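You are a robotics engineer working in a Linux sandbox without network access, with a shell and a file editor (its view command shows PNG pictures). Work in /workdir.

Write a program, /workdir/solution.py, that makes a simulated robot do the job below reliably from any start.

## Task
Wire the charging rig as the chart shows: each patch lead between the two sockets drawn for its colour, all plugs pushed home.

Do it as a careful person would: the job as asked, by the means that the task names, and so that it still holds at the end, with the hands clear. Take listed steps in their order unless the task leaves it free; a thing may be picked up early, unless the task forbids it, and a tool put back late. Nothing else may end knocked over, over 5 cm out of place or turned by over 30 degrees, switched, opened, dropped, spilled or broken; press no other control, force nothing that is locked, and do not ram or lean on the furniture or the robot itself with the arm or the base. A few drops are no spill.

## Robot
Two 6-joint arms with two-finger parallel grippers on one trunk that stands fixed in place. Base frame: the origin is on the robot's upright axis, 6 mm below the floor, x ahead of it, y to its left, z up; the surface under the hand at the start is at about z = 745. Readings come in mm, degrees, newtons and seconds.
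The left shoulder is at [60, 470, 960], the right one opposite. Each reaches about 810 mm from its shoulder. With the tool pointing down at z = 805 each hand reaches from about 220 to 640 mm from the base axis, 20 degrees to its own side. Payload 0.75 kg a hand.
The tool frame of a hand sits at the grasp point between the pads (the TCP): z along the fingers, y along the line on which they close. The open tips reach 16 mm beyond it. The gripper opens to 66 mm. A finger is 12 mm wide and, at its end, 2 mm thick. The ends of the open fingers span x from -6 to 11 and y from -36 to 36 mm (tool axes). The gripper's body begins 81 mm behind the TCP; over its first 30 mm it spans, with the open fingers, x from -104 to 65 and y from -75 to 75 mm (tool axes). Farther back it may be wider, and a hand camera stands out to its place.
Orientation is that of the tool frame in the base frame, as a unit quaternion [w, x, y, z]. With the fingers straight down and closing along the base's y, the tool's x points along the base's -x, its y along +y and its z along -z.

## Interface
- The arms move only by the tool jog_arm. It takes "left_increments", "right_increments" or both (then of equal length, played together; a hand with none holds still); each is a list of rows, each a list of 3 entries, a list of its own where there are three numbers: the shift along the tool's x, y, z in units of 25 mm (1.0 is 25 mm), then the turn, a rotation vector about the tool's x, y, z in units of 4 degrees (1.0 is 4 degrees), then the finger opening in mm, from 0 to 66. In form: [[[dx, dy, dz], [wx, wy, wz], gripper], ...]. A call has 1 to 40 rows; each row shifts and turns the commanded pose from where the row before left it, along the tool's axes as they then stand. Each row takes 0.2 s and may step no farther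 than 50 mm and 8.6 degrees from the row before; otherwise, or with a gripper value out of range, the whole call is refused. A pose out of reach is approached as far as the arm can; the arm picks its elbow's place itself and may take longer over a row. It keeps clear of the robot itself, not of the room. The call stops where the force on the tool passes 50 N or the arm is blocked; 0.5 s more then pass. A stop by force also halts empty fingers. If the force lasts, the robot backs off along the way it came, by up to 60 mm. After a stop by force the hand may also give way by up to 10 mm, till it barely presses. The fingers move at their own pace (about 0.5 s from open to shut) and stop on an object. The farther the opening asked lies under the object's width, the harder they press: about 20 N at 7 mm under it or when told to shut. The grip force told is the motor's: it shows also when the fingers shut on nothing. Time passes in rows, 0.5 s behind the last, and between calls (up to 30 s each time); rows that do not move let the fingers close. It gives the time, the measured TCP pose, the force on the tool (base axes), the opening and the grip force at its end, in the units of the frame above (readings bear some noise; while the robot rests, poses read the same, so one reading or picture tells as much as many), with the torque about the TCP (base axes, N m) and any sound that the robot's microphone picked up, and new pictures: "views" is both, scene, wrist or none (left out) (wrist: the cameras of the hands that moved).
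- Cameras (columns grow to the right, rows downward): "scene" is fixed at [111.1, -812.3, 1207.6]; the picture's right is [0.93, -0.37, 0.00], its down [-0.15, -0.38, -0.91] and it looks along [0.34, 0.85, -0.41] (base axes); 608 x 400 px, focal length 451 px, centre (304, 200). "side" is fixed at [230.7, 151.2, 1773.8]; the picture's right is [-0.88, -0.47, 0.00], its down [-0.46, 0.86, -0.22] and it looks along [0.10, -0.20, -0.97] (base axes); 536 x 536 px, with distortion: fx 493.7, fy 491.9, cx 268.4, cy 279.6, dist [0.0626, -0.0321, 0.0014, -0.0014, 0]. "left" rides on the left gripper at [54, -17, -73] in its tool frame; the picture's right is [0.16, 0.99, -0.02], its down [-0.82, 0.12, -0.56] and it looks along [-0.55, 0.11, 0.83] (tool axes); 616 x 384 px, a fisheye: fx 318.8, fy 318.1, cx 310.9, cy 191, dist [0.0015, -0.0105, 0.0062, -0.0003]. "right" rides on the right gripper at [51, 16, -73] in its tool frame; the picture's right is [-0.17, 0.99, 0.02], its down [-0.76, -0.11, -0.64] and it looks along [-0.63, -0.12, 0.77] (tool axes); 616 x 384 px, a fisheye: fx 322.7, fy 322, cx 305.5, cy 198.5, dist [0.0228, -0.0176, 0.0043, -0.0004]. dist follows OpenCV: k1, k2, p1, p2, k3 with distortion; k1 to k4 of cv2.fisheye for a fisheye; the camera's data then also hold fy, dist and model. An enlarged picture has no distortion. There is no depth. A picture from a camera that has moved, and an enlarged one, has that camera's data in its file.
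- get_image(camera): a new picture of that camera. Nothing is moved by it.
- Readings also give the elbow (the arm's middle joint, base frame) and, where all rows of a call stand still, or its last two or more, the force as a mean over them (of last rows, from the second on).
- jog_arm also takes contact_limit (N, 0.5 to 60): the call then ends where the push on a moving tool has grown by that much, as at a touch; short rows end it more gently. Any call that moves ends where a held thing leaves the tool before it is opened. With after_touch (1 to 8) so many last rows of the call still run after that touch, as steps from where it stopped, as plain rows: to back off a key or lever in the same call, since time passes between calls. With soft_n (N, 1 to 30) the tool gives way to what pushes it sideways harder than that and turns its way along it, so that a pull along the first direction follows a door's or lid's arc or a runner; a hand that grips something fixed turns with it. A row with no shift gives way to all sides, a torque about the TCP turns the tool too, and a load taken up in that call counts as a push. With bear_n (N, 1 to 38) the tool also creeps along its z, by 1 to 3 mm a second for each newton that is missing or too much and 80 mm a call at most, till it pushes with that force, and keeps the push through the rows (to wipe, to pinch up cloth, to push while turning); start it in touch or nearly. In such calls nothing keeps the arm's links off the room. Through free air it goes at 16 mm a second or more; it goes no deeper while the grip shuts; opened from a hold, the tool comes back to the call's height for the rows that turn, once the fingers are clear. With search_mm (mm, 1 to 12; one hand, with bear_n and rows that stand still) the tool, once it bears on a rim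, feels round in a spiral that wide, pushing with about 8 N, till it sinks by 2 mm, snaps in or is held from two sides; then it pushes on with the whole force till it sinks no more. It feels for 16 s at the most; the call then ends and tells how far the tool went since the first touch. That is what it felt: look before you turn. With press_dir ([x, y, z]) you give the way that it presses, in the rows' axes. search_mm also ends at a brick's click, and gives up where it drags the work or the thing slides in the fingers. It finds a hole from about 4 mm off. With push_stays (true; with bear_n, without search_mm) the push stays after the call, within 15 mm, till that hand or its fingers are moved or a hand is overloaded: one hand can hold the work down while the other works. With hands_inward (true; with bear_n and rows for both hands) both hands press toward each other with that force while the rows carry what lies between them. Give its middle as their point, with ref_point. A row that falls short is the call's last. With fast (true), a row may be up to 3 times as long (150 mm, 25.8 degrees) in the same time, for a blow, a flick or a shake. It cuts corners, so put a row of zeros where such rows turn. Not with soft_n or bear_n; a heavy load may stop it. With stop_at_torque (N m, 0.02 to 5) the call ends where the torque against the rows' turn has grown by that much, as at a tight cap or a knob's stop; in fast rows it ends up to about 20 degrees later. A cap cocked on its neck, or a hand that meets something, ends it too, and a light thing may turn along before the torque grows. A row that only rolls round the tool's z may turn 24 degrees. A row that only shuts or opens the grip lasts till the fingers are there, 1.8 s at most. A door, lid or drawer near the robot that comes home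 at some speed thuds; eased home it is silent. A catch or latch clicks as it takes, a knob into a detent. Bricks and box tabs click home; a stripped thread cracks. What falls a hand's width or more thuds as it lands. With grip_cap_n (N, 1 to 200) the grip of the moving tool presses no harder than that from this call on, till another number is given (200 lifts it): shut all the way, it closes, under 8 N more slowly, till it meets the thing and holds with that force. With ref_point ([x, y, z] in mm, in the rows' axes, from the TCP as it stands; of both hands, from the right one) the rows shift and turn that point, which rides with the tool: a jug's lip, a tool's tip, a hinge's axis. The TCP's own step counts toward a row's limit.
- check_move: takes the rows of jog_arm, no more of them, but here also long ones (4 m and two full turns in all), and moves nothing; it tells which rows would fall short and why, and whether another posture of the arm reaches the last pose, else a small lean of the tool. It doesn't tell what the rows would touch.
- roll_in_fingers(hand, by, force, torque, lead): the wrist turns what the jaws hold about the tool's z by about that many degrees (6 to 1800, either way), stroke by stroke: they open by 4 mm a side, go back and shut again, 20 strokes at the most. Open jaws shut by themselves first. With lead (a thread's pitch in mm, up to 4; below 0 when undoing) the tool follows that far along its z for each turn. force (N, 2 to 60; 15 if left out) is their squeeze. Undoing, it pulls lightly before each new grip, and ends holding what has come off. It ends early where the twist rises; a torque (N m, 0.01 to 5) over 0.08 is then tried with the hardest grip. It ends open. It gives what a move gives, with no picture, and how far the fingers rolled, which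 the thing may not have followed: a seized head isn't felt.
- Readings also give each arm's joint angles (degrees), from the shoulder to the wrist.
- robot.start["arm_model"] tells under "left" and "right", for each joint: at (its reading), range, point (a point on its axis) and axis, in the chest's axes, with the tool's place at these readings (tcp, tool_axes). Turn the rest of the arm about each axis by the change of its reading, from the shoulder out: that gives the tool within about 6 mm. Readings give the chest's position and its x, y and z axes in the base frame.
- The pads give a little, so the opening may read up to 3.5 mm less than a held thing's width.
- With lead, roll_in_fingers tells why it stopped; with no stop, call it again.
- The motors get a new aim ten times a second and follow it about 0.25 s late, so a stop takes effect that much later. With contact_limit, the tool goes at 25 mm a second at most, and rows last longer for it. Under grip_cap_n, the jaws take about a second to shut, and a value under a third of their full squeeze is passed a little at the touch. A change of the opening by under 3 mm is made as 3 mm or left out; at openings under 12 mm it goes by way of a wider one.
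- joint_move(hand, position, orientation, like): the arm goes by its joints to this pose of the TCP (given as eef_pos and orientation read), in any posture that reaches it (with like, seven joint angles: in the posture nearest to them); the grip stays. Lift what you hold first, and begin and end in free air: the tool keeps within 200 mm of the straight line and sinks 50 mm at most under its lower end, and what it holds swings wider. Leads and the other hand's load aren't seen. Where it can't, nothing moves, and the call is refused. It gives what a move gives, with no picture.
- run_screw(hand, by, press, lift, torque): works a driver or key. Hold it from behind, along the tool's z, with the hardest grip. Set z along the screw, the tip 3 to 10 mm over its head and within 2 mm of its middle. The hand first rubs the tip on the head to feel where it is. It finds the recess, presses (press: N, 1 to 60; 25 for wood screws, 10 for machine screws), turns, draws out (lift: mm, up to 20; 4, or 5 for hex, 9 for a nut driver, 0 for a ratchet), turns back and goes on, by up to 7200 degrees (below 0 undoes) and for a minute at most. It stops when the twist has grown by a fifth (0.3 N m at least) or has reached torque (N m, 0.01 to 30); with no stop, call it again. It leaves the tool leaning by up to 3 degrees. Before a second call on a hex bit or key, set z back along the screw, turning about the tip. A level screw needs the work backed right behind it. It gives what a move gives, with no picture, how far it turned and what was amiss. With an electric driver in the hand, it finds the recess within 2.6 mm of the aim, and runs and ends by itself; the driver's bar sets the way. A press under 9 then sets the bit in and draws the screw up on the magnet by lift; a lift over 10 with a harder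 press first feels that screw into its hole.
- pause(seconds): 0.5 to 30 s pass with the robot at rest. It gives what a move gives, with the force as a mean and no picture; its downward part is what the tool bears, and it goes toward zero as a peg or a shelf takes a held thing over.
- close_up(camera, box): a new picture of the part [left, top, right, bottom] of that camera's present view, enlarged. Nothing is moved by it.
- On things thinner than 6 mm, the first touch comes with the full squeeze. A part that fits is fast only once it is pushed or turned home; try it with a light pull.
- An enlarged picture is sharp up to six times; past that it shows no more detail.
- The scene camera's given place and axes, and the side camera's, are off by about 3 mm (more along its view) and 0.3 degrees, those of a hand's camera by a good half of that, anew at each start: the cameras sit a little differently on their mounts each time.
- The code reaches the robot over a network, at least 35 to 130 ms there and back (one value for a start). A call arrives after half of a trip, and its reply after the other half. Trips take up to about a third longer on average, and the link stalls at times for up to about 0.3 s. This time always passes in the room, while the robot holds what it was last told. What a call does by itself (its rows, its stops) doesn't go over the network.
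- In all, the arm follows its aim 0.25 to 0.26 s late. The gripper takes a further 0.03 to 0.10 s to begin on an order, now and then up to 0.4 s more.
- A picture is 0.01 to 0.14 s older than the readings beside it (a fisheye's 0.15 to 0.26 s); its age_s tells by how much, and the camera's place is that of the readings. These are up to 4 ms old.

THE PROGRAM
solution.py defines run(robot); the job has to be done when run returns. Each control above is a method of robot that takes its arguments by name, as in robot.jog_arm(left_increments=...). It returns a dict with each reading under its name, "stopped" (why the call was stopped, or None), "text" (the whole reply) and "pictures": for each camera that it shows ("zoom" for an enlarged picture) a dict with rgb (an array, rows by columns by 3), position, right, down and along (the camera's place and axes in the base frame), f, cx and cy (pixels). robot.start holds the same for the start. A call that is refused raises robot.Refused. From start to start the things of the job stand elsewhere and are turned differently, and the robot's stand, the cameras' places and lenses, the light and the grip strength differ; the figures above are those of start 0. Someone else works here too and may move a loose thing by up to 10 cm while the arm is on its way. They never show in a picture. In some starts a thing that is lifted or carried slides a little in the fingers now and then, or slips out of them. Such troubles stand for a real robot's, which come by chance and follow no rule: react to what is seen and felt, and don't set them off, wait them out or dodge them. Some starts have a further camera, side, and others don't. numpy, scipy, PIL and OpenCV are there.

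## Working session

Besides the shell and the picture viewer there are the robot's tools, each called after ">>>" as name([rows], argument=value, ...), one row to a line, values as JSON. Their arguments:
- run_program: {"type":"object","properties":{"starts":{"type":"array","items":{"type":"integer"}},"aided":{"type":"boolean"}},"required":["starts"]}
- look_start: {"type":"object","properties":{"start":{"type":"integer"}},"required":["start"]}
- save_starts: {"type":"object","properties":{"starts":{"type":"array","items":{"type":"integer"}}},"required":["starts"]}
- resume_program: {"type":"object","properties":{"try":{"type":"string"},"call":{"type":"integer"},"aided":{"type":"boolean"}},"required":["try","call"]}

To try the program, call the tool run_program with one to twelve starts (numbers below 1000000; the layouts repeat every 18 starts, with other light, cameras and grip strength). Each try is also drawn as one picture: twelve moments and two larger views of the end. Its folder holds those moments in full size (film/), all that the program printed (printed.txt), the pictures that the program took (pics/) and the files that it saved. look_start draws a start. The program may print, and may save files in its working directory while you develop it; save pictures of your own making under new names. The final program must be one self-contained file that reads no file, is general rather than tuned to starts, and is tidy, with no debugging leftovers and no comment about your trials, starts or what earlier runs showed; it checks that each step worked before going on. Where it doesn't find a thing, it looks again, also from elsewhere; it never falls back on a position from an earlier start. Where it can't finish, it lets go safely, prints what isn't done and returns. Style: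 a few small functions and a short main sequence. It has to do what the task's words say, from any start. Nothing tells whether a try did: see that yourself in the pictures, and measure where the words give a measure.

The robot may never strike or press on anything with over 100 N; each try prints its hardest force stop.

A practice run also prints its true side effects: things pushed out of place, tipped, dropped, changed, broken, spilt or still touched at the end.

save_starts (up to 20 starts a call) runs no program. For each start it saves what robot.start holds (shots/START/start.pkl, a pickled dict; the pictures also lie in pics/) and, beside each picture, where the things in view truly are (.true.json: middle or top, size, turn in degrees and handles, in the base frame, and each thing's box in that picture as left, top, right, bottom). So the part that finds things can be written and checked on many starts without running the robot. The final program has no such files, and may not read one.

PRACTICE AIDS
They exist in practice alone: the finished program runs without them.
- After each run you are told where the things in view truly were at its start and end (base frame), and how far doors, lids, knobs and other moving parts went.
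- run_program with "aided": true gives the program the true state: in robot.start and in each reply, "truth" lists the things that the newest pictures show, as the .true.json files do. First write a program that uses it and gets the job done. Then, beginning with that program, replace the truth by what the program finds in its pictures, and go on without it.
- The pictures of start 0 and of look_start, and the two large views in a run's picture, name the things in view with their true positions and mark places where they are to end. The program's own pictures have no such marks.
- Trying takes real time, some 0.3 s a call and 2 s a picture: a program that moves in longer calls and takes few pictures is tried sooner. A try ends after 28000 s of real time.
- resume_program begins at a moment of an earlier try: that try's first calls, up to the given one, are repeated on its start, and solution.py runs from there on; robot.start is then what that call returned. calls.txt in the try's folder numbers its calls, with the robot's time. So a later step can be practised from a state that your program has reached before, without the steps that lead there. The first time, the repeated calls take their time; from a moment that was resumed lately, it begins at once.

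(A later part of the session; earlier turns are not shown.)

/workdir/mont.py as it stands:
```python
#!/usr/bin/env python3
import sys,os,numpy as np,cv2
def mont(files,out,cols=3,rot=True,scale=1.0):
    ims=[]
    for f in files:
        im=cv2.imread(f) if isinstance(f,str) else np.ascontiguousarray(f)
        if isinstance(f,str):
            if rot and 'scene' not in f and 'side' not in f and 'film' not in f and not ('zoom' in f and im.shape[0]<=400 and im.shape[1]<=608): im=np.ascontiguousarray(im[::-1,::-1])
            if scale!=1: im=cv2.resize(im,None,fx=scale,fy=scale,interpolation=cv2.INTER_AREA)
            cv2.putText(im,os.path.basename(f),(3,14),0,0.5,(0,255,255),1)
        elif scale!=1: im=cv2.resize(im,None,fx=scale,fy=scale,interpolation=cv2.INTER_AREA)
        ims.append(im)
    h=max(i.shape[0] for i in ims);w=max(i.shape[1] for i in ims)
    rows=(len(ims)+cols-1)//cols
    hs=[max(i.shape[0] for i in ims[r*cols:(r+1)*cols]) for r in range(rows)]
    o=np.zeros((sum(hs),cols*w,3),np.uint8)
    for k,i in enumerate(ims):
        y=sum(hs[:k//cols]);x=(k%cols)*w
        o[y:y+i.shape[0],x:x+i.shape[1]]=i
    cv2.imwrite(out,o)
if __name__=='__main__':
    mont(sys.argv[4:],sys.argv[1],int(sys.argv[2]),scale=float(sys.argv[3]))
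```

```bash
cd /workdir && ls && cat build.sh && cat src/a_core.py
```

```text
__pycache__
build.sh
dev.py
e1.py
e2.py
e3.py
lib.py
mont.py
old
pics
runs
shots
solution.py
src
start0
t1.py
t2.py
t3.py
t4.py
tmp
#!/bin/bash
# build.sh [experiment.py]: development build with the recorder
cd /workdir; cat src/[a-y]_*.py $1 src/z_dev.py > solution.py; python -m py_compile solution.py
"""Wire the charging rig as its chart shows, working from the cameras on the two hands.

Lengths are in mm and poses are 4x4 matrices in the base frame. A plug's frame lies in the middle
of its body's front face, x along the pin. A socket's frame is that of a plug that is home in it.
"""
import itertools

import cv2
import numpy as np
from scipy import ndimage, sparse
from scipy.optimize import least_squares, linear_sum_assignment
from scipy.sparse.csgraph import connected_components
from scipy.sparse.linalg import spsolve
from scipy.spatial.transform import Rotation

OPEN = 66
BENCH = 745
INKS = {"red": (0.9, 0.2, 0.2), "yellow": (1.0, 0.85, 0.15), "black": (0.1, 0.1, 0.1),
        "purple": (0.65, 0.25, 0.8), "blue": (0.2, 0.45, 0.9), "green": (0.15, 0.65, 0.3)}
JOINTS = [0, 1, 3, 4, 5, 6]


class Trouble(Exception):
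    """A step did not work."""


# ---------------------------------------------------------------- geometry

def frame(place=(0, 0, 0), axes=np.eye(3)):
    pose = np.eye(4)
    pose[:3, :3], pose[:3, 3] = axes, place
    return pose


def turn(order, *degrees):
    angles = degrees if len(degrees) > 1 else degrees[0]
    return frame(axes=Rotation.from_euler(order, angles, degrees=True).as_matrix())


def shift(x=0, y=0, z=0):
    return frame((x, y, z))


def inverse(pose):
    return frame(-pose[:3, 3] @ pose[:3, :3], pose[:3, :3].T)


def apply(pose, points):
    return np.asarray(points) @ pose[:3, :3].T + pose[:3, 3]


def unit(vectors):
    return vectors / np.linalg.norm(vectors, axis=-1, keepdims=True)


def nudged(pose, step):
    """The pose after a shift and a turn about its own origin, both in base axes."""
    return frame(pose[:3, 3] + step[:3], Rotation.from_rotvec(step[3:]).as_matrix() @ pose[:3, :3])


def step_between(start, end):
    spin = Rotation.from_matrix(end[:3, :3] @ start[:3, :3].T).as_rotvec()
    return np.r_[end[:3, 3] - start[:3, 3], spin]


def line(start, end, stride=30, swing=6):
    """Evenly spaced poses from just after start up to end."""
    step = step_between(start, end)
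    count = int(max(np.linalg.norm(step[:3]) / stride, np.degrees(np.linalg.norm(step[3:])) / swing)) + 1
    return [nudged(start, step * (k + 1) / count) for k in range(count)]


def hand_down(tilt, yaw=0, roll=0):
    """The tool pointing down, its fingers tilted forward by so many degrees."""
    return turn("ZXY", yaw, roll, 180 - tilt)


def heading(pose):
    return np.degrees(np.arctan2(pose[1, 0], pose[0, 0]))


def grid(xs, ys, zs):
    return np.stack(np.meshgrid(xs, ys, zs, indexing="ij"), -1).squeeze()


# ---------------------------------------------------------------- arms

class Arm:
    """One arm: its kinematics, the errors of its readings, and moves that allow for both."""

    def __init__(self, robot, name):
        model = robot.start["arm_model"][name]
        chest = np.array(robot.start["chest position"])
        self.robot, self.name, self.side = robot, name, 1 if name == "left" else -1
        self.zero = np.radians(model["at"])[JOINTS]
        self.limits = np.radians(model["range"])[JOINTS]
        self.axes = unit(np.array(model["axis"])[JOINTS])
        self.pivots = np.array(model["point"])[JOINTS] + chest
        self.tool = frame(model["tcp"] + chest, Rotation.from_matrix(np.transpose(model["tool_axes"])).as_matrix())
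        self.offsets = np.zeros(6)
        self.mount = np.zeros(6)
        self.lag = np.zeros((2, 6))
        self.opening = OPEN
        self.joints = self.zero
        self.read(robot.start)
        self.command = self.forward(self.joints)[0]

    def forward(self, joints):
        """The tool's pose and Jacobian at these joint angles."""
        pose, axes, pivots = np.eye(4), [], []
        turns = Rotation.from_rotvec(self.axes * (joints - self.zero)[:, None]).as_matrix()
        for axis, pivot, spin in zip(self.axes, self.pivots, turns):
            axes.append(pose[:3, :3] @ axis)
            pivots.append(apply(pose, pivot))
            pose = pose @ frame(pivot - spin @ pivot, spin)
        pose = pose @ self.tool
        return pose, np.hstack([np.cross(axes, pose[:3, 3] - pivots), axes]).T

    def solve(self, goal, joints):
        """Joint angles near the given ones that put the tool at the goal, or None."""
        for _ in range(25):
            pose, jacobian = self.forward(joints)
            error = step_between(pose, goal)
            if np.abs(error).max() < 1e-4:
                return joints
            joints = joints + np.linalg.lstsq(jacobian, error, rcond=None)[0].clip(-0.3, 0.3)
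        return None

    def ease(self, goal):
        """By how many degrees a pose stays clear of the arm's limits, full stretch and straight wrist."""
        joints = self.solve(goal, self.zero)
        if joints is None:
            return -180
        room = np.degrees(np.abs(self.limits - joints[:, None]).min()) * np.all(joints == joints.clip(*self.limits.T))
        _, _, elbow, twist, wrist, _ = np.degrees(joints)
        return min(2 * room - 10, elbow - 32, wrist - 14, 100 - abs(twist))

    def read(self, reply):
        w, x, y, z = reply[self.name + "_orientation"]
        pose = frame(reply[self.name + "_eef_pos"], Rotation.from_quat([x, y, z, w]).as_matrix())
        told = np.radians(reply[self.name + "_joint angles"])[JOINTS]
        exact = self.solve(pose, told)
        self.joints = told if exact is None else exact
        self.gap = reply[self.name + "_opening"]
        self.force = np.array(reply[self.name + "_ft_force"])

    @property
    def pose(self):
        """Where the tool truly is."""
        return self.forward(self.joints + self.offsets)[0]

    def commands(self, goals, stride):
        """Commands that take the tool straight through the goals, each joint led by its lag."""
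        joints, pose, commands = self.joints + self.offsets, self.pose, []
        for goal in goals:
            for pose in line(pose, goal, stride, max(stride / 5, 2)):
                before, joints = joints, self.solve(pose, joints)
                if joints is None:
                    raise Trouble("the %s hand cannot reach there" % self.name)
                self.falling = (joints < before).astype(int)
                commands.append(self.forward(joints - self.offsets + self.lag[self.falling, range(6)])[0])
        return commands

    def learn_lag(self):
        wanted = self.solve(self.command, self.joints)
        if wanted is not None:
            lag = self.lag[self.falling, range(6)]
            self.lag[self.falling, range(6)] = (lag + (wanted - self.joints).clip(-0.04, 0.04)) / 2

    def rows(self, commands):
        rows = []
        for command in commands:
            for pose in line(self.command, command, 49, 8.4):
                step = step_between(np.eye(4), inverse(self.command) @ pose)
                rows.append([(step[:3] / 25).tolist(), (np.degrees(step[3:]) / 4).tolist(), self.opening])
                self.command = pose
        return rows


def jog(commands, rest=1, **options):
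    """Send each arm along its list of commands; True if they got to the end."""
    rows = {arm: arm.rows(path) for arm, path in commands.items()}
    length = max(map(len, rows.values())) + rest
    if length > 40:
        raise Trouble("the way is too long")
    for arm, own in rows.items():
        options[arm.name + "_increments"] = own + [[[0, 0, 0], [0, 0, 0], arm.opening]] * (length - len(own))
    reply = arm.robot.jog_arm(**options)
    cut_short = reply["stopped"] or "out of reach" in reply["text"]
    for arm in commands:
        arm.read(reply)
        if cut_short:
            arm.command = arm.forward(arm.joints)[0]
    return not cut_short


def move_together(goals, stride=30):
    """Move through free air along the goals given for each arm."""
    if not jog({arm: arm.commands(own, stride) for arm, own in goals.items()}, rest=2):
        raise Trouble("a move was cut short")
    for arm in goals:
        arm.learn_lag()


def move(arm, *goals, stride=30):
    move_together({arm: goals}, stride)


# ---------------------------------------------------------------- pictures

class View:
    """A picture from a hand's camera, placed by the arm's present calibration."""

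    def __init__(self, arm, picture):
        axes = np.transpose([picture["right"], picture["down"], picture["along"]])
        told = frame(picture["position"], Rotation.from_matrix(axes).as_matrix())
        self.arm, self.joints, self.gap, self.rgb = arm, arm.joints, arm.gap, picture["rgb"]
        self.told_in_tool = inverse(arm.forward(arm.joints)[0]) @ told
        self.focal = np.array([picture["f"], picture.get("fy", picture["f"])])
        self.centre = np.array([picture["cx"], picture["cy"]]) - 0.5
        self.lens = np.r_[picture["dist"][::-1], 1] if picture.get("model") == "fisheye" else None
        self.place()

    def place(self):
        self.tool, jacobian = self.arm.forward(self.joints + self.arm.offsets)
        self.in_tool = nudged(self.told_in_tool, self.arm.mount)
        self.pose = self.tool @ self.in_tool
        jacobian[:3] += np.cross(jacobian[3:].T, self.pose[:3, 3] - self.tool[:3, 3]).T
        self.sensitivity = np.hstack([jacobian, np.kron(np.eye(2), self.tool[:3, :3])])

    def project(self, points):
        local = apply(inverse(self.pose), points)
        if self.lens is None:
            return self.centre + self.focal * local[..., :2] / np.maximum(local[..., 2:], 1e-3)
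        radius = np.linalg.norm(local[..., :2], axis=-1, keepdims=True) + 1e-9
        angle = np.minimum(np.arctan2(radius, local[..., 2:]), 1.4)
        return self.centre + self.focal * local[..., :2] / radius * angle * np.polyval(self.lens, angle ** 2)

    def sample(self, points, *images):
        """The images' values where a grid of points shows in the picture."""
        pixels = self.project(points).clip(-9, 9999).astype(np.float32)
        return [cv2.remap(image, pixels, None, cv2.INTER_LINEAR) for image in images]

    def clear(self, margin=1.5):
        """A mask of the pixels that the hand's own fingers leave free."""
        mask = np.ones(self.rgb.shape[:2], np.uint8)
        for side, (a, b) in itertools.product((-1, 1), zip(FINGER, FINGER[1:])):
            corners = np.vstack([grid([x0 - margin, x1 + margin], side * (self.gap / 2 + np.r_[y0 - margin, y1 + margin]),
                                      [z + margin]).reshape(-1, 3) for z, x0, x1, y0, y1 in (a, b)])
            points = np.linspace(corners[:, None], corners[None], 5).reshape(-1, 3)
            cv2.fillConvexPoly(mask, cv2.convexHull(self.project(apply(self.tool, points)).clip(-9999, 9999).astype(np.int32)), 0)
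        if self.lens is not None:
            rows, columns = np.indices(mask.shape)
            mask[np.hypot(columns - self.centre[0], rows - self.centre[1]) > self.focal[0]] = 0
        return mask


# Sections through a finger: z, then its span in x and, from the pad outward, in y.
FINGER = [(16, -1, 11, 0, 3), (3, -6, 14, 0, 8), (-17, -13, 18, 2, 18), (-37, -21, 22, 4, 27), (-50, -27, 31, 5, 30), (-80, -22, 22, 5, 30)]


def look(arm):
    reply = arm.robot.get_image(camera=arm.name)
    return View(arm, reply["pictures"][arm.name])


def close_up(view, point, radius):
    """An enlarged picture of what lies round a point, or None if the view does not show it."""
    half = radius * view.focal[0] / np.linalg.norm(point - view.pose[:3, 3])
    pixel, size = view.project(point), np.array(view.rgb.shape[1::-1])
    if (pixel < 10).any() or (pixel > size - 10).any():
        return None
    box = np.r_[np.maximum(pixel - half, 0), np.minimum(pixel + half, size)].astype(int)
    reply = view.arm.robot.close_up(camera=view.arm.name, box=box.tolist())
    return View(view.arm, reply["pictures"]["zoom"])
```

```bash
cd /workdir && cat src/b_calib.py src/c_rig.py
```

```text
# ---------------------------------------------------------------- self-calibration

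def features(view):
    """Rays (camera axes) and descriptors of keypoints, found as an upright camera would see them."""
    ahead = grid([450], 750 - np.arange(1500), 330 - np.arange(1100)).swapaxes(0, 1)
    grey = np.sqrt(view.rgb.mean(2) * 255).astype(np.uint8)
    image, mask = view.sample(ahead + view.pose[:3, 3], grey, view.clear())
    keys, notes = cv2.SIFT_create(contrastThreshold=0.02).detectAndCompute(image, cv2.erode(mask, np.ones((15, 15))))
    small = [k for k, key in enumerate(keys) if key.size < 16]
    if len(small) < 15:
        return np.zeros((0, 3)), None
    rays = np.array([(450, 750.25 - keys[k].pt[0], 330.25 - keys[k].pt[1]) for k in small])
    return unit(rays) @ view.pose[:3, :3], notes[small]


def matches(first, second):
    """Pairs of indices of the keypoints that two views have in common."""
    (rays_a, notes_a), (rays_b, notes_b) = first, second
    if notes_a is None or notes_b is None:
        return np.zeros((0, 2), int)
    pairs = np.array([(best.queryIdx, best.trainIdx) for best, other in cv2.BFMatcher().knnMatch(notes_a, notes_b, 2)
                      if best.distance < 0.65 * other.distance], int).reshape(-1, 2)
    if len(pairs) < 15:
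        return pairs[:0]
    a, b = rays_a[pairs[:, 0]], rays_b[pairs[:, 1]]
    _, fits = cv2.findEssentialMat(a[:, :2] / a[:, 2:], b[:, :2] / b[:, 2:], np.eye(3), cv2.RANSAC, 0.999, 0.003)
    return pairs[fits.ravel() > 0] if fits is not None and fits.sum() >= 12 else pairs[:0]


def tracks(views):
    """For each sighting of a point that several views show: the view, the point's number and the ray."""
    found = [features(view) for view in views]
    owner = np.concatenate([[k] * len(rays) for k, (rays, _) in enumerate(found)]).astype(int)
    first = np.searchsorted(owner, range(len(views)))
    links = np.vstack([matches(found[i], found[j]) + first[[i, j]]
                       for i, j in itertools.combinations(range(len(views)), 2)
                       if np.linalg.norm(views[i].pose[:3, 3] - views[j].pose[:3, 3]) < 260])
    _, point = connected_components(sparse.coo_matrix((np.ones(len(links)), links.T), (len(owner),) * 2))
    rays = np.vstack([rays for rays, _ in found])
    seen_by = np.bincount(np.unique(np.c_[point, owner], axis=0)[:, 0])
    keep = ((seen_by >= 3) & (seen_by == np.bincount(point)))[point]
    if keep.sum() < 200:
        raise Trouble("the cameras show too little to measure by")
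    return owner[keep], np.unique(point[keep], return_inverse=True)[1], rays[keep]


def block_rows(blocks, columns, width):
    """A sparse matrix with one block in each row of blocks."""
    count, rows, size = blocks.shape
    return sparse.bsr_matrix((blocks, columns, np.arange(count + 1)), (count * rows, width * size)).tocsr()


def calibrate(arms, views):
    """Fit each arm's joint offsets and camera mount to the pictures; gives the points seen in them."""
    owner, point, rays = tracks(views)
    count, degree = point.max() + 1, np.radians(1)
    spread = np.r_[np.tile([2.5 * degree] * 6 + [2] * 3 + [0.25 * degree] * 3, len(arms)),
                   np.tile([0.3] * 3 + [0.1 * degree] * 3, len(views))]
    prior = np.r_[spread ** -2, np.zeros(3 * count)]
    which_arm = [arms.index(view.arm) for view in views]
    play_of, points = np.zeros((len(views), 6)), None
    for tolerance in np.maximum(0.06 * 0.75 ** np.arange(24), 0.0015):
        poses = np.array([nudged(view.pose, own) for view, own in zip(views, play_of)])[owner]
        seen = np.einsum("nij,nj->ni", poses[:, :3, :3], rays)
        if points is None:
            ends = poses[:, :3, 3] + 300 * seen
            points = np.transpose([np.bincount(point, end) for end in ends.T]) / np.bincount(point)[:, None]
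        towards = points[point] - poses[:, :3, 3]
        distance, bearing = np.linalg.norm(towards, axis=1), unit(towards)
        miss = np.linalg.norm(bearing - seen, axis=1)
        weight = (1.4 / np.hypot(tolerance, miss))[:, None, None]
        by_point = weight * (np.eye(3) - bearing[:, :, None] * bearing[:, None]) / distance[:, None, None]
        by_view = block_rows(np.concatenate([-by_point, weight * np.cross(np.eye(3), seen[:, None])], 2), owner, len(views))
        by_arm = by_view @ block_rows(np.array([view.sensitivity for view in views]), which_arm, len(arms))
        jacobian = sparse.hstack([by_arm, by_view, block_rows(by_point, point, count)])
        state = np.r_[np.ravel([(arm.offsets, arm.mount) for arm in arms]), play_of.ravel(), points.ravel()]
        state -= spsolve((jacobian.T @ jacobian + sparse.diags(prior + 1e-4)).tocsc(),
                         jacobian.T @ (weight[:, 0] * (bearing - seen)).ravel() + prior * state)
        for arm, own in zip(arms, state[:12 * len(arms)].reshape(-1, 2, 6)):
            arm.offsets, arm.mount = own
        play_of, points = state[12 * len(arms):len(spread)].reshape(-1, 6), state[len(spread):].reshape(-1, 3)
        for view in views:
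            view.place()
    globals()["PLAY"] = play_of; DBG("calib", len(owner), count, np.median(miss) * 320, (miss < .003).mean(), play_of[:, :3].std(0), np.degrees(play_of[:, 3:].std(0)), np.bincount(owner[miss < .003], minlength=len(views)))
    return points[np.bincount(point, miss > 0.003) == 0]


# ---------------------------------------------------------------- the rig

def sweep(arms):
    """Pictures of the bench from well above it, with both hands in many postures."""
    views = []
    for y in (400, 270, 140, 10):
        for x, z, tilt, yaw in ((330, 950, -10, 0), (400, 890, 12, 20), (370, 920, 30, -20)):
            move_together({arm: [shift(x, y - 205 + 205 * arm.side, z) @ hand_down(tilt, yaw)] for arm in arms})
            views += [look(arm) for arm in arms]
    return views


def park(arm):
    """Draw the hand up and back toward its shoulder, then out of the other hand's way."""
    inward = 60 * unit(arm.pivots[0, :2] - arm.pose[:2, 3])
    rise = [shift(*inward, BENCH + 150 - arm.pose[2, 3]) @ arm.pose] if arm.pose[2, 3] < BENCH + 140 else []
    move(arm, *rise, shift(330, 440 * arm.side, BENCH + 230) @ hand_down(10))


def near_views(arm, sockets):
    """Pictures of the sockets that the arm reaches, in the postures that it will work in."""
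    views = []
    for k, socket in enumerate(sockets[::arm.side]):
        for back, up, tilt, yaw in ((70, 35, 20, 0), (110, 70, 5, -25))[k % 2], ((90, 50, 35, -25), (80, 60, 25, 20))[k % 2]:
            goals = [socket @ shift(-back, 0, up) @ hand_down(tilt, yaw * arm.side, -roll * arm.side) for roll in (0, 15, 25)]
            goals = [goal for goal in goals if arm.ease(goal) > 8]
            if goals:
                move(arm, goals[0])
                views.append(look(arm))
    park(arm)
    return views


def find_panel(points):
    """The upright plane that the instruments' fronts share, as a frame with x into them and z = 0 at its origin."""
    flat = points[(points[:, 2] > BENCH) & (points[:, 2] < BENCH + 120) & (points[:, 0] < 750), :2]
    on = np.zeros(len(flat), bool)
    for yaw in np.radians(np.arange(-35, 35, 0.25)):
        depth = flat @ (np.cos(yaw), np.sin(yaw))
        near = np.abs(depth[:, None] - depth) < 2
        on = max(on, *near, key=np.count_nonzero)
    if on.sum() < 25:
        raise Trouble("the rig's front is not in sight")
    slope, x = least_squares(lambda fit: np.polyval(fit, flat[on, 1]) - flat[on, 0],
                             np.polyfit(flat[on, 1], flat[on, 0], 1), loss="cauchy", f_scale=0.4).x
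    DBG("panel", on.sum(), len(flat), x, -np.degrees(np.arctan(slope)))
    return shift(x) @ turn("z", -np.degrees(np.arctan(slope)))


def mosaic(views, points, normal):
    """One picture of a flat grid of points, blended from the views that see it best."""
    total, weights = 0, 1e-30
    for view in views:
        colour, clear = view.sample(points, np.sqrt(view.rgb / np.float32(255)), ndimage.distance_transform_edt(np.pad(view.clear(), 1))[1:-1, 1:-1])
        towards = points - view.pose[:3, 3]
        weight = (clear.clip(0, 30) * (np.abs(towards @ normal) / (towards ** 2).sum(-1)) ** 4)[..., None]
        total, weights = total + colour * weight, weights + weight
    return (total / weights).astype(np.float32)


def roundness(image, radius):
    """For each pixel, the share of the contrast near it that depends on the distance from it alone."""
    rings = np.hypot(*np.ogrid[-radius:radius + 1, -radius:radius + 1]).round()
    disc = (rings <= radius) / np.count_nonzero(rings <= radius)
    mean = cv2.filter2D(image, -1, disc)
    whole = cv2.filter2D(image ** 2, -1, disc) - mean ** 2
    radial = sum((cv2.filter2D(image, -1, (rings == r) / (rings == r).sum()) - mean) ** 2 * disc[rings == r].sum()
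                 for r in range(radius + 1))
    return radial.sum(2) / (whole.sum(2) + 1e-3)


def row_of_twelve(score):
    """Rows and columns of the twelve best peaks that stand in one line, from left to right."""
    peaks = np.argwhere((score == ndimage.maximum_filter(score, 40)) & (score > 0.3))
    peaks = peaks[np.argsort(-score[tuple(peaks.T)])]
    rows = [peaks[np.abs(peaks[:, 0] - row) <= 8] for row in peaks[:, 0]]
    best = max(rows, key=lambda row: score[tuple(row[:12].T)].sum(), default=[])
    DBG("rings", score[tuple(np.transpose(best))][[0, 10, 11, min(12, len(best) - 1)]] if len(best) else None)
    if len(best) < 12:
        raise Trouble("not all twelve sockets are in sight")
    return best[np.argsort(best[:12, 1])]


def find_sockets(views, points):
    panel = find_panel(points)
    face = apply(panel, grid([0], np.arange(600, -600, -0.5), BENCH + np.arange(80, 0, -0.5)).swapaxes(0, 1))
    rings = row_of_twelve(roundness(mosaic(views, face, panel[:3, 0]), 22))
    return [frame(face[row, column], panel[:3, :3]) for row, column in rings]


def chart_frame(points, sockets):
    """The card that leans behind the rig, as a frame in its middle with x into it."""
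    middle = (sockets[0] + sockets[-1]) / 2
    local = apply(inverse(middle), points)
    local = local[(local[:, 0] > 100) & (np.abs(local[:, 1]) < 330) & (local[:, 2] > 40)]
    if len(local) < 8:
        raise Trouble("the chart is not in sight")

    def card(fit):
        return frame(np.median(local, 0)) @ turn("ZY", *fit[1:]) @ shift(fit[0])

    fit = least_squares(lambda fit: apply(inverse(card(fit)), local)[:, 0], [1, 1, 25], loss="cauchy", f_scale=2)
    return middle @ card(fit.x)


def read_chart(views, card):
    """For each colour, the numbers of the two sockets that the chart joins with it."""
    image = mosaic(views, apply(card, grid([0], np.arange(400, -400, -0.5), np.arange(150, -150, -0.5)).swapaxes(0, 1)),
                   card[:3, 0])
    ring = -np.exp(-(np.hypot(*np.ogrid[-20:21, -20:21]) - 10) ** 2 / 14).astype(np.float32)
    inks = []
    for row, column in row_of_twelve(cv2.matchTemplate(image.mean(2)[:-40], ring, cv2.TM_CCOEFF_NORMED)) + 20:
        across = image[row + 32:row + 52, column - 22:column + 23].mean(0) ** 2
        shade = 1 - across / np.percentile(across, 75, axis=0)
        inks.append(shade[12 + shade[12:-12].sum(1).argmax()])
    likeness = unit(np.array(inks)) @ unit(1 - np.repeat(list(INKS.values()), 2, axis=0)).T
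    sockets, ends = linear_sum_assignment(-likeness)
    DBG("chart", ends // 2, likeness[sockets, ends]); globals()["INK"] = np.array(inks)
    if likeness[sockets, ends].min() < 0.93:
        raise Trouble("the chart's colours are unclear")
    return {colour: list(sockets[ends // 2 == k]) for k, colour in enumerate(INKS)}
```

```bash
cd /workdir && cat src/d_plug.py src/z_dev.py lib.py e1.py e2.py e3.py
```

```text
# ---------------------------------------------------------------- plugs

# Each lead's colour against the mat: the logarithms of red and of blue over green.
TINTS = {"red": (1.15, -0.17), "yellow": (0.2, -0.8), "purple": (0.6, 0.7), "blue": (-0.45, 0.5), "green": (-0.65, -0.4)}


def likeness(rgb, mat, colour):
    """How much each pixel looks like a lead of this colour, from 0 to 1."""
    ratio = np.log((rgb + np.float32(8)) / (mat + 8)).astype(np.float32)
    tint = ratio[..., ::2] - ratio[..., 1:2] - np.float32([0.1, 0])
    if colour == "black":
        return ((tint[..., 0] - ratio.max(-1) - 0.1) / 0.3).clip(0, 1) * (3 - 6 * np.linalg.norm(tint, axis=-1)).clip(0, 1)
    own, every = np.float32(TINTS[colour]), unit(np.float32(list(TINTS.values())))
    nearest = (tint @ every.T).argmax(-1) == list(TINTS).index(colour)
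    return ((tint @ own / (own @ own) - 0.35) / 0.3).clip(0, 1) * nearest


def plug_score(image, thick, yaw):
    """How well each place shows a plug's body with a cord behind it and nothing round it, at 1 mm a pixel."""
    x, y, _ = np.moveaxis(apply(turn("z", -yaw), grid(range(-40, 41), range(-40, 41), [0])), -1, 0)
    x, y = x - 14, np.abs(y)
    body = (x > -30) & (x < 1) & (y < 6)
    cord = (x > -50) & (x < -34) & (y < 1.5)
    pin = (x > 6) & (x < 22) & (y < 1.5)
    beside = (x > -45) & (x < 12) & (y < 14) & ~((x > -38) & (x < 5) & (y < 8))
    return (cv2.filter2D(thick, -1, body / body.sum() - 1.5 * beside / beside.sum())
            + cv2.filter2D(image, -1, cord / cord.sum() - pin / pin.sum()) / 4)


def spot_plugs(views, area, colours):
    """The poses of the plugs that lie in a level grid of points, by colour, the clearest first."""
    rgb = mosaic(views, area, (0, 0, 1)) ** 2 * 255
    seen = rgb.any(-1)
    axes = frame(axes=np.transpose([area[1, 0] - area[0, 0], area[0, 1] - area[0, 0], (0, 0, 1)]))
    found = {}
    for colour in colours:
        image = likeness(rgb, np.median(rgb[seen], 0), colour) * seen
        thick = cv2.morphologyEx(image, cv2.MORPH_OPEN, cv2.getStructuringElement(cv2.MORPH_ELLIPSE, (9, 9)))
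        scores = np.array([plug_score(image, thick, yaw) for yaw in range(0, 360, 5)])
        best = scores.max(0)
        peaks = sorted(map(tuple, np.argwhere((best == ndimage.maximum_filter(best, 25)) & (best > 0.5))), key=lambda p: -best[p])
        found[colour] = [frame(area[p]) @ axes @ turn("z", 5 * scores[:, p[0], p[1]].argmax()) @ shift(14) for p in peaks]
        DBG("spot", colour, *[np.r_[f[:2, 3], heading(f), best[p]] for f, p in zip(found[colour], peaks)])
    return found


# ---- development only
import pickle, time
np.set_printoptions(precision=2, suppress=True, linewidth=220)
LOGTXT = []
def DBG(*a):
    s = ' '.join('%.2f' % x if isinstance(x, (float, np.floating)) else str(x) for x in a)
    LOGTXT.append('[%d] ' % NCALL[0] + s)
    if ECHO: print(LOGTXT[-1])
NCALL = [0]
ECHO = False
class Recorder:
    def __init__(s, robot):
        s.robot = robot; s.start = robot.start; s.Refused = robot.Refused; s.log = [('start', {}, s.strip(robot.start))]
    def strip(s, r):
        r = dict(r); r['pictures'] = {k: {a: b for a, b in p.items() if a != 'rgb'} for k, p in r.get('pictures', {}).items()}
        return r
    def __getattr__(s, name):
        def call(**kw):
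            r = getattr(s.robot, name)(**kw); s.log.append((name, kw, s.strip(r))); NCALL[0] += 1; s.last = r
            if r.get('stopped') or 'out of reach' in r['text']: DBG('STOP', r.get('stopped'), r['text'][:300].split('\n')[0])
            return r
        return call
if 'run' in globals():
    _run = run
    def run(robot):
        rec = Recorder(robot); t0 = time.process_time()
        try: _run(rec)
        except Exception:
            import traceback; DBG(traceback.format_exc()); print('CRASH', traceback.format_exc()[-120:])
        finally:
            DBG('cpu', time.process_time() - t0)
            pickle.dump(rec.log, open('log.pkl', 'wb')); open('dbg.txt', 'w').write('\n'.join(LOGTXT) + '\n')
def restore(robot, folder):
    cal, points, sockets = pickle.load(open('/workdir/runs/%s/state.pkl' % folder, 'rb'))
    if 'arm_model' not in robot.start: robot.start['arm_model'] = pickle.load(open('/workdir/runs/%s/log.pkl' % folder, 'rb'))[0][2]['arm_model']
    arms = [Arm(robot, 'left'), Arm(robot, 'right')]
    for a, c in zip(arms, cal): a.offsets, a.mount, a.lag, a.command = c
    return arms, points, sockets
def scene_zoom(robot, X, rad, cam='scene'):
    p = pickle.load(open('/workdir/runs/%s/log.pkl' % BASE, 'rb'))[0][2]['pictures'][cam]
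    l = np.array([p['right'], p['down'], p['along']]) @ (X - p['position']); u = l[:2] / l[2] * p['f'] + [p['cx'], p['cy']]; w = rad * p['f'] / l[2]
    robot.close_up(camera=cam, box=[max(0, int(v)) for v in (u[0] - w, u[1] - w, u[0] + w, u[1] + w)])
def err(a, b):
    e = step_between(np.eye(4), inverse(a) @ b); e[3:] = np.degrees(e[3:]); return e.round(1)
import glob as _g
for _f in sorted(_g.glob('/workdir/src/[a-y]_*.py')): exec(compile(open(_f).read(),_f,'exec'))
main=globals().pop('run',None)
exec(compile(open('/workdir/src/z_dev.py').read(),'z_dev','exec'))
ECHO=True
import sys,os,glob,json
from mont import mont
class Fake:
    class Refused(Exception): pass
    def __init__(s,start): s.start=start
def load(folder):
    """log of a run with the pictures put back (lazily)"""
    log=pickle.load(open(folder+'/log.pkl','rb'))
    files={c:sorted(glob.glob(f'{folder}/pics/*_{c}.png'),key=lambda f:int(os.path.basename(f).split('_')[0])) for c in('left','right','zoom','scene','side')}
    class P(dict):
        def __missing__(s,k):
            if k!='rgb': raise KeyError(k)
            return np.ascontiguousarray(cv2.imread(s['file'])[...,::-1])
    for n,kw,r in log:
        for c in r['pictures']: r['pictures'][c]=P(r['pictures'][c],file=files[c].pop(0) if files[c] else None)
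    return log
class Replay(Fake):
    def __init__(s,folder): s.log=load(folder); s.start=s.log[0][2]; s.k=0; NCALL[0]=0
    def __getattr__(s,name):
        def call(**kw):
            s.k+=1; NCALL[0]=s.k
            if s.k>=len(s.log) or s.log[s.k][0]!=name: raise StopIteration(f'replay ends at {s.k} {name}')
            s.last=s.log[s.k][2]; return s.last
        return call
def show(ims,cols=3,out='tmp/m.png',scale=1):
    o=[]
    for im in ims:
        im=np.asarray(im)
        if im.dtype!=np.uint8: im=(im.astype(float)*(255 if np.nanmax(im)<=1.5 else 1)).clip(0,255).astype(np.uint8)
        o.append(np.dstack([im]*3) if im.ndim==2 else im[...,::-1])
    mont(o,out,cols,scale=scale)
def swept(s):
    rb=Replay(f'runs/008_start{s}');arms=[Arm(rb,'left'),Arm(rb,'right')]
    cal,P=pickle.load(open(f'tmp/cal{s}.pkl','rb'));V=sweep(arms)
    for a,c in zip(arms,cal): a.offsets,a.mount=c
    for v in V: v.place()
    return arms,V,P

def run(robot):
    arms = [Arm(robot, 'left'), Arm(robot, 'right')]
    views = sweep(arms)
    sockets = find_sockets(views, calibrate(arms, views))
    park(arms[1])
    for arm in arms:
        views += near_views(arm, sockets)
    points = calibrate(arms, views)
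    sockets = find_sockets(views, points)
    pickle.dump(([(a.offsets, a.mount, a.lag, a.command) for a in arms], points, sockets), open('state.pkl', 'wb'))
    read_chart(views, chart_frame(points, sockets))
    for a in arms: DBG(np.degrees(a.lag), np.degrees(a.offsets), a.mount[:3])

BASE = '010_start0'
def run(robot):
    arms, points, S = restore(robot, BASE); arm = arms[0]
    tilt = 30
    level = S[2][2, 3] - 38
    p = shift(492, 98, level) @ turn('z', 16)
    move(arm, p @ shift(-35, 0, 130) @ hand_down(tilt), p @ shift(-45, 0, 50) @ hand_down(tilt - 15))
    v = look(arm); z = close_up(v, apply(p, (-12, 0, 0)), 45)
    p = spot_plugs([v], apply(p, grid(range(-90, 30), range(-35, 60), [0])), ['red'])['red']; p = min(p, key=lambda q: q[1, 3])
    G = shift(-21, 0, 13) @ hand_down(tilt)
    arm.opening = 30
    for h in (30, 15, 6, 3, 0, -3, -6):
        move(arm, shift(z=h) @ p @ G, stride=8) if h > 0 else jog({arm: arm.commands([shift(z=h) @ p @ G], 8)}, rest=2)
        DBG('down', h, err(p, arm.pose @ inverse(G)), arm.force)
    v = look(arm); close_up(v, apply(p, (-12, 0, 0)), 35); scene_zoom(robot, p[:3, 3], 50)
    arm.opening = 0
    jog({arm: []}, rest=3); DBG('gap', arm.gap, robot.last['left_grip_force'], err(p, arm.pose @ inverse(G)))
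    v = look(arm); close_up(v, apply(p, (-12, 0, 0)), 35); scene_zoom(robot, p[:3, 3], 50)
    G = inverse(p) @ arm.pose; t = np.degrees(np.arctan2(G[0, 2], -G[2, 2])); G = shift(G[0, 3], 0, G[2, 3]) @ hand_down(t); DBG('G', G[:3, 3], t)
    move(arm, shift(-20, 0, 40) @ arm.pose, stride=10)
    v = look(arm); close_up(v, apply(arm.pose @ inverse(G), (-12, 0, 0)), 35); scene_zoom(robot, arm.pose[:3, 3], 150)
    for d in (45, 35, 30, 26, 23, 21):
        move(arm, S[2] @ shift(-d) @ G, stride=10)
        DBG('near', d, err(S[2], arm.pose @ inverse(G)), arm.force, arm.gap)
        if d in (45, 30, 21):
            v = look(arm); close_up(v, apply(arm.pose @ inverse(G), (0, 0, 0)), 35)
    scene_zoom(robot, S[2][:3, 3], 60)
    pickle.dump(([(a.offsets, a.mount, a.lag, a.command) for a in arms], G, S), open('state.pkl', 'wb'))

BASE = '010_start0'
def run(robot):
    arms, G, S = restore(robot, '011_start0'); arm = arms[0]; arm.opening = 0
    for d in range(19, -14, -2):
        jog({arm: arm.commands([S[2] @ shift(-d) @ G], 50)}, rest=2)
        DBG('in', d, err(S[2], arm.pose @ inverse(G)), arm.force, arm.gap, [l for l in robot.last['text'].split('\n') if 'sound' in l or 'hear' in l])
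        if d in (17, 13, 7, 1, -5, -13):
            v = look(arm); DBG([(t['centre'], t['yaw'], t['tilt']) for t in robot.last['truth'] if t['name'] == 'red patch plug']); close_up(v, apply(arm.pose @ inverse(G), (-10, 0, 0)), 30); scene_zoom(robot, apply(S[2], (-20, 0, 0)), 40)
    arm.opening = 24
    jog({arm: [arm.forward(arm.joints)[0]]}, rest=3)
    move(arm, shift(-20, 0, 40) @ arm.pose, stride=10)
    arm.opening = OPEN
    move(arm, S[2] @ shift(-30, 0, 60) @ hand_down(5))
    v = look(arm); close_up(v, apply(S[2], (-10, 0, 0)), 30); scene_zoom(robot, apply(S[2], (-20, 0, 0)), 40)
```

```bash
cd /workdir && ls runs runs/011_start0 runs/011_start0/pics runs/012_start0/pics | head -150; cat runs/012_start0/dbg.txt; ls shots; ls shots/0 shots/0/pics
```

```text
runs:
002_start0
003_start11
003_start5
003_start8
004_start0
006_start0
007_start0
008_start0
008_start1
008_start2
008_start3
008_start4
008_start5
008_start6
008_start7
008_start8
009_start0
009_start10
009_start11
009_start12
009_start13
009_start14
009_start15
009_start16
009_start17
009_start9
010_start0
010_start4
011_start0
012_start0

runs/011_start0:
calls.txt
dbg.txt
film
film.png
log.pkl
pics
printed.txt
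solution.py
state.pkl

runs/011_start0/pics:
117_left.json
117_left.png
118_zoom.json
118_zoom.png
128_left.json
128_left.png
129_zoom.json
129_zoom.png
130_zoom.json
130_zoom.png
132_left.json
132_left.png
133_zoom.json
133_zoom.png
134_zoom.json
134_zoom.png
136_left.json
136_left.png
137_zoom.json
137_zoom.png
138_zoom.json
138_zoom.png
140_left.json
140_left.png
142_zoom.json
142_zoom.png
145_left.json
145_left.png
146_zoom.json
146_zoom.png
150_left.json
150_left.png
151_zoom.json
151_zoom.png
152_zoom.json
152_zoom.png

runs/012_start0/pics:
154_zoom.json
154_zoom.png
157_left.json
157_left.png
158_zoom.json
158_zoom.png
159_zoom.json
159_zoom.png
162_left.json
162_left.png
163_zoom.json
163_zoom.png
164_zoom.json
164_zoom.png
169_left.json
169_left.png
170_zoom.json
170_zoom.png
171_zoom.json
171_zoom.png
175_left.json
175_left.png
176_zoom.json
176_zoom.png
177_zoom.json
177_zoom.png
182_left.json
182_left.png
183_zoom.json
183_zoom.png
184_zoom.json
184_zoom.png
189_left.json
189_left.png
190_zoom.json
190_zoom.png
191_zoom.json
191_zoom.png
196_left.json
196_left.png
197_zoom.json
197_zoom.png
198_zoom.json
198_zoom.png
[1] in 19 [-18.7  -0.5  -0.3  -0.1   0.3   0.1] [-6.3  5.1  2.2] 11.30 []
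[2] in 17 [-16.1  -0.2  -0.6  -0.2   0.    0.1] [-4.9  4.7  2.9] 11.30 []
[3] [([470.0, 147.0, 752.0], -87.0, 90), ([490.0, 121.0, 789.0], -94.0, 90)]
[6] in 15 [-15.4  -0.   -0.7   0.1   0.3  -0.1] [-6.8  6.9  2. ] 11.30 []
[7] in 13 [-12.4  -0.4  -0.4  -0.1  -0.1  -0. ] [-6.9  5.   3.5] 11.30 []
[8] [([470.0, 147.0, 752.0], -89.0, 90), ([494.0, 121.0, 789.0], -94.0, 90)]
[11] in 11 [-10.6  -1.1  -0.   -0.2   0.2  -0.1] [-6.6  5.2  1.5] 11.30 []
[12] in 9 [-9.5 -1.2 -0.3 -0.   0.2  0. ] [-10.3   7.6   3.1] 11.00 []
[13] in 7 [-8.3 -1.2 -0.3  0.2  0.  -0.3] [-10.    5.9   4.7] 11.00 []
[14] [([470.0, 147.0, 752.0], -90.0, 90), ([498.0, 119.0, 789.0], -94.0, 90)]
[17] in 5 [-7.9 -1.3 -0.2 -0.   0.1  0.1] [-14.5  10.2   7. ] 11.30 []
[18] in 3 [-4.2 -1.4 -0.1 -0.2  0.2  0.3] [-10.9   9.8   5.6] 11.30 []
[19] in 1 [-3.7 -1.5 -0.3 -0.   0.1  0.1] [-12.5  11.2   5.7] 11.30 []
[20] [([470.0, 147.0, 752.0], -90.0, 90), ([502.0, 119.0, 790.0], -94.0, 90)]
[23] in -1 [-2.9 -1.3 -0.1 -0.3  0.6  0. ] [-17.   13.2   7.1] 11.30 []
[24] in -3 [-2.5 -1.3 -0.2  0.2  0.4  0.3] [-17.1  12.1   8.2] 11.30 []
[25] in -5 [-1.9 -1.7 -0.6 -0.1  0.9  0.5] [-22.6  15.1  14. ] 11.30 []
[26] [([470.0, 147.0, 752.0], -91.0, 90), ([504.0, 118.0, 790.0], -93.0, 90)]
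[29] in -7 [-0.9 -1.7 -0.5 -0.1  0.8  0.6] [-30.2  19.7  14. ] 11.30 []
[30] in -9 [ 0.6 -1.8 -0.5  0.3  0.9  0.2] [-30.8  20.9  13.4] 11.30 []
[31] in -11 [ 2.5 -1.8 -0.7  0.5  0.9  0.1] [-31.6  22.4  16.2] 11.30 ['heard: snap']
[32] in -13 [ 3.  -1.9 -0.8  0.4  1.  -0. ] [-32.   22.5  15.1] 11.30 []
[33] [([471.0, 147.0, 752.0], -91.0, 90), ([509.0, 118.0, 790.0], -93.0, 91)]
[41] cpu 0.33
0
1
10
108
11
12
126
13
14
144
15
16
17
18
19
2
20
21
22
23
3
36
37
38
4
5
54
55
6
7
72
8
9
90
shots/0:
pics
start.pkl

shots/0/pics:
000_left.json
000_left.png
000_left.true.json
000_right.json
000_right.png
000_right.true.json
000_scene.json
000_scene.png
000_scene.true.json
000_side.json
000_side.png
000_side.true.json
```

View /workdir/start0/pics/000_scene.png

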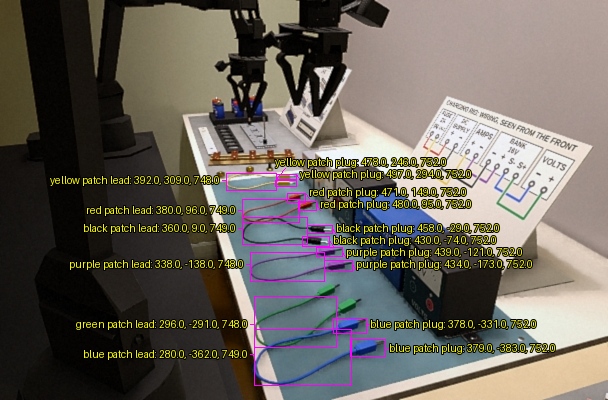

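View /workdir/start0/pics/000_left.png

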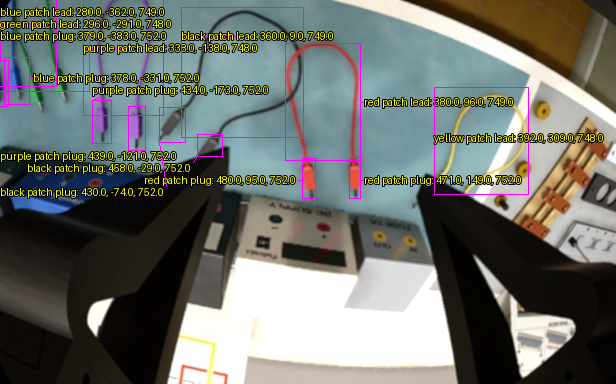

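```bash
cd /workdir && R=runs/011_start0/pics; python mont.py tmp/m.png 3 0.8 $R/117_left.png $R/118_zoom.png $R/128_left.png $R/129_zoom.png $R/136_left.png $R/137_zoom.png $R/150_left.png $R/151_zoom.png runs/012_start0/pics/196_left.png runs/012_start0/pics/197_zoom.png runs/012_start0/pics/198_zoom.png $R/138_zoom.png; cat $R/118_zoom.json; python -c "
import cv2
print(cv2.imread('$R/118_zoom.png').shape)"
```

```text
{"position": [384.5, 49.1, 859.9], "right": [-0.4315, 0.9021, -0.0064], "down": [0.5798, 0.2827, 0.7642], "along": [0.6911, 0.326, -0.645], "f": 960.8, "cx": 283.1, "cy": 405.9, "age_s": 0.238}(616, 616, 3)
```

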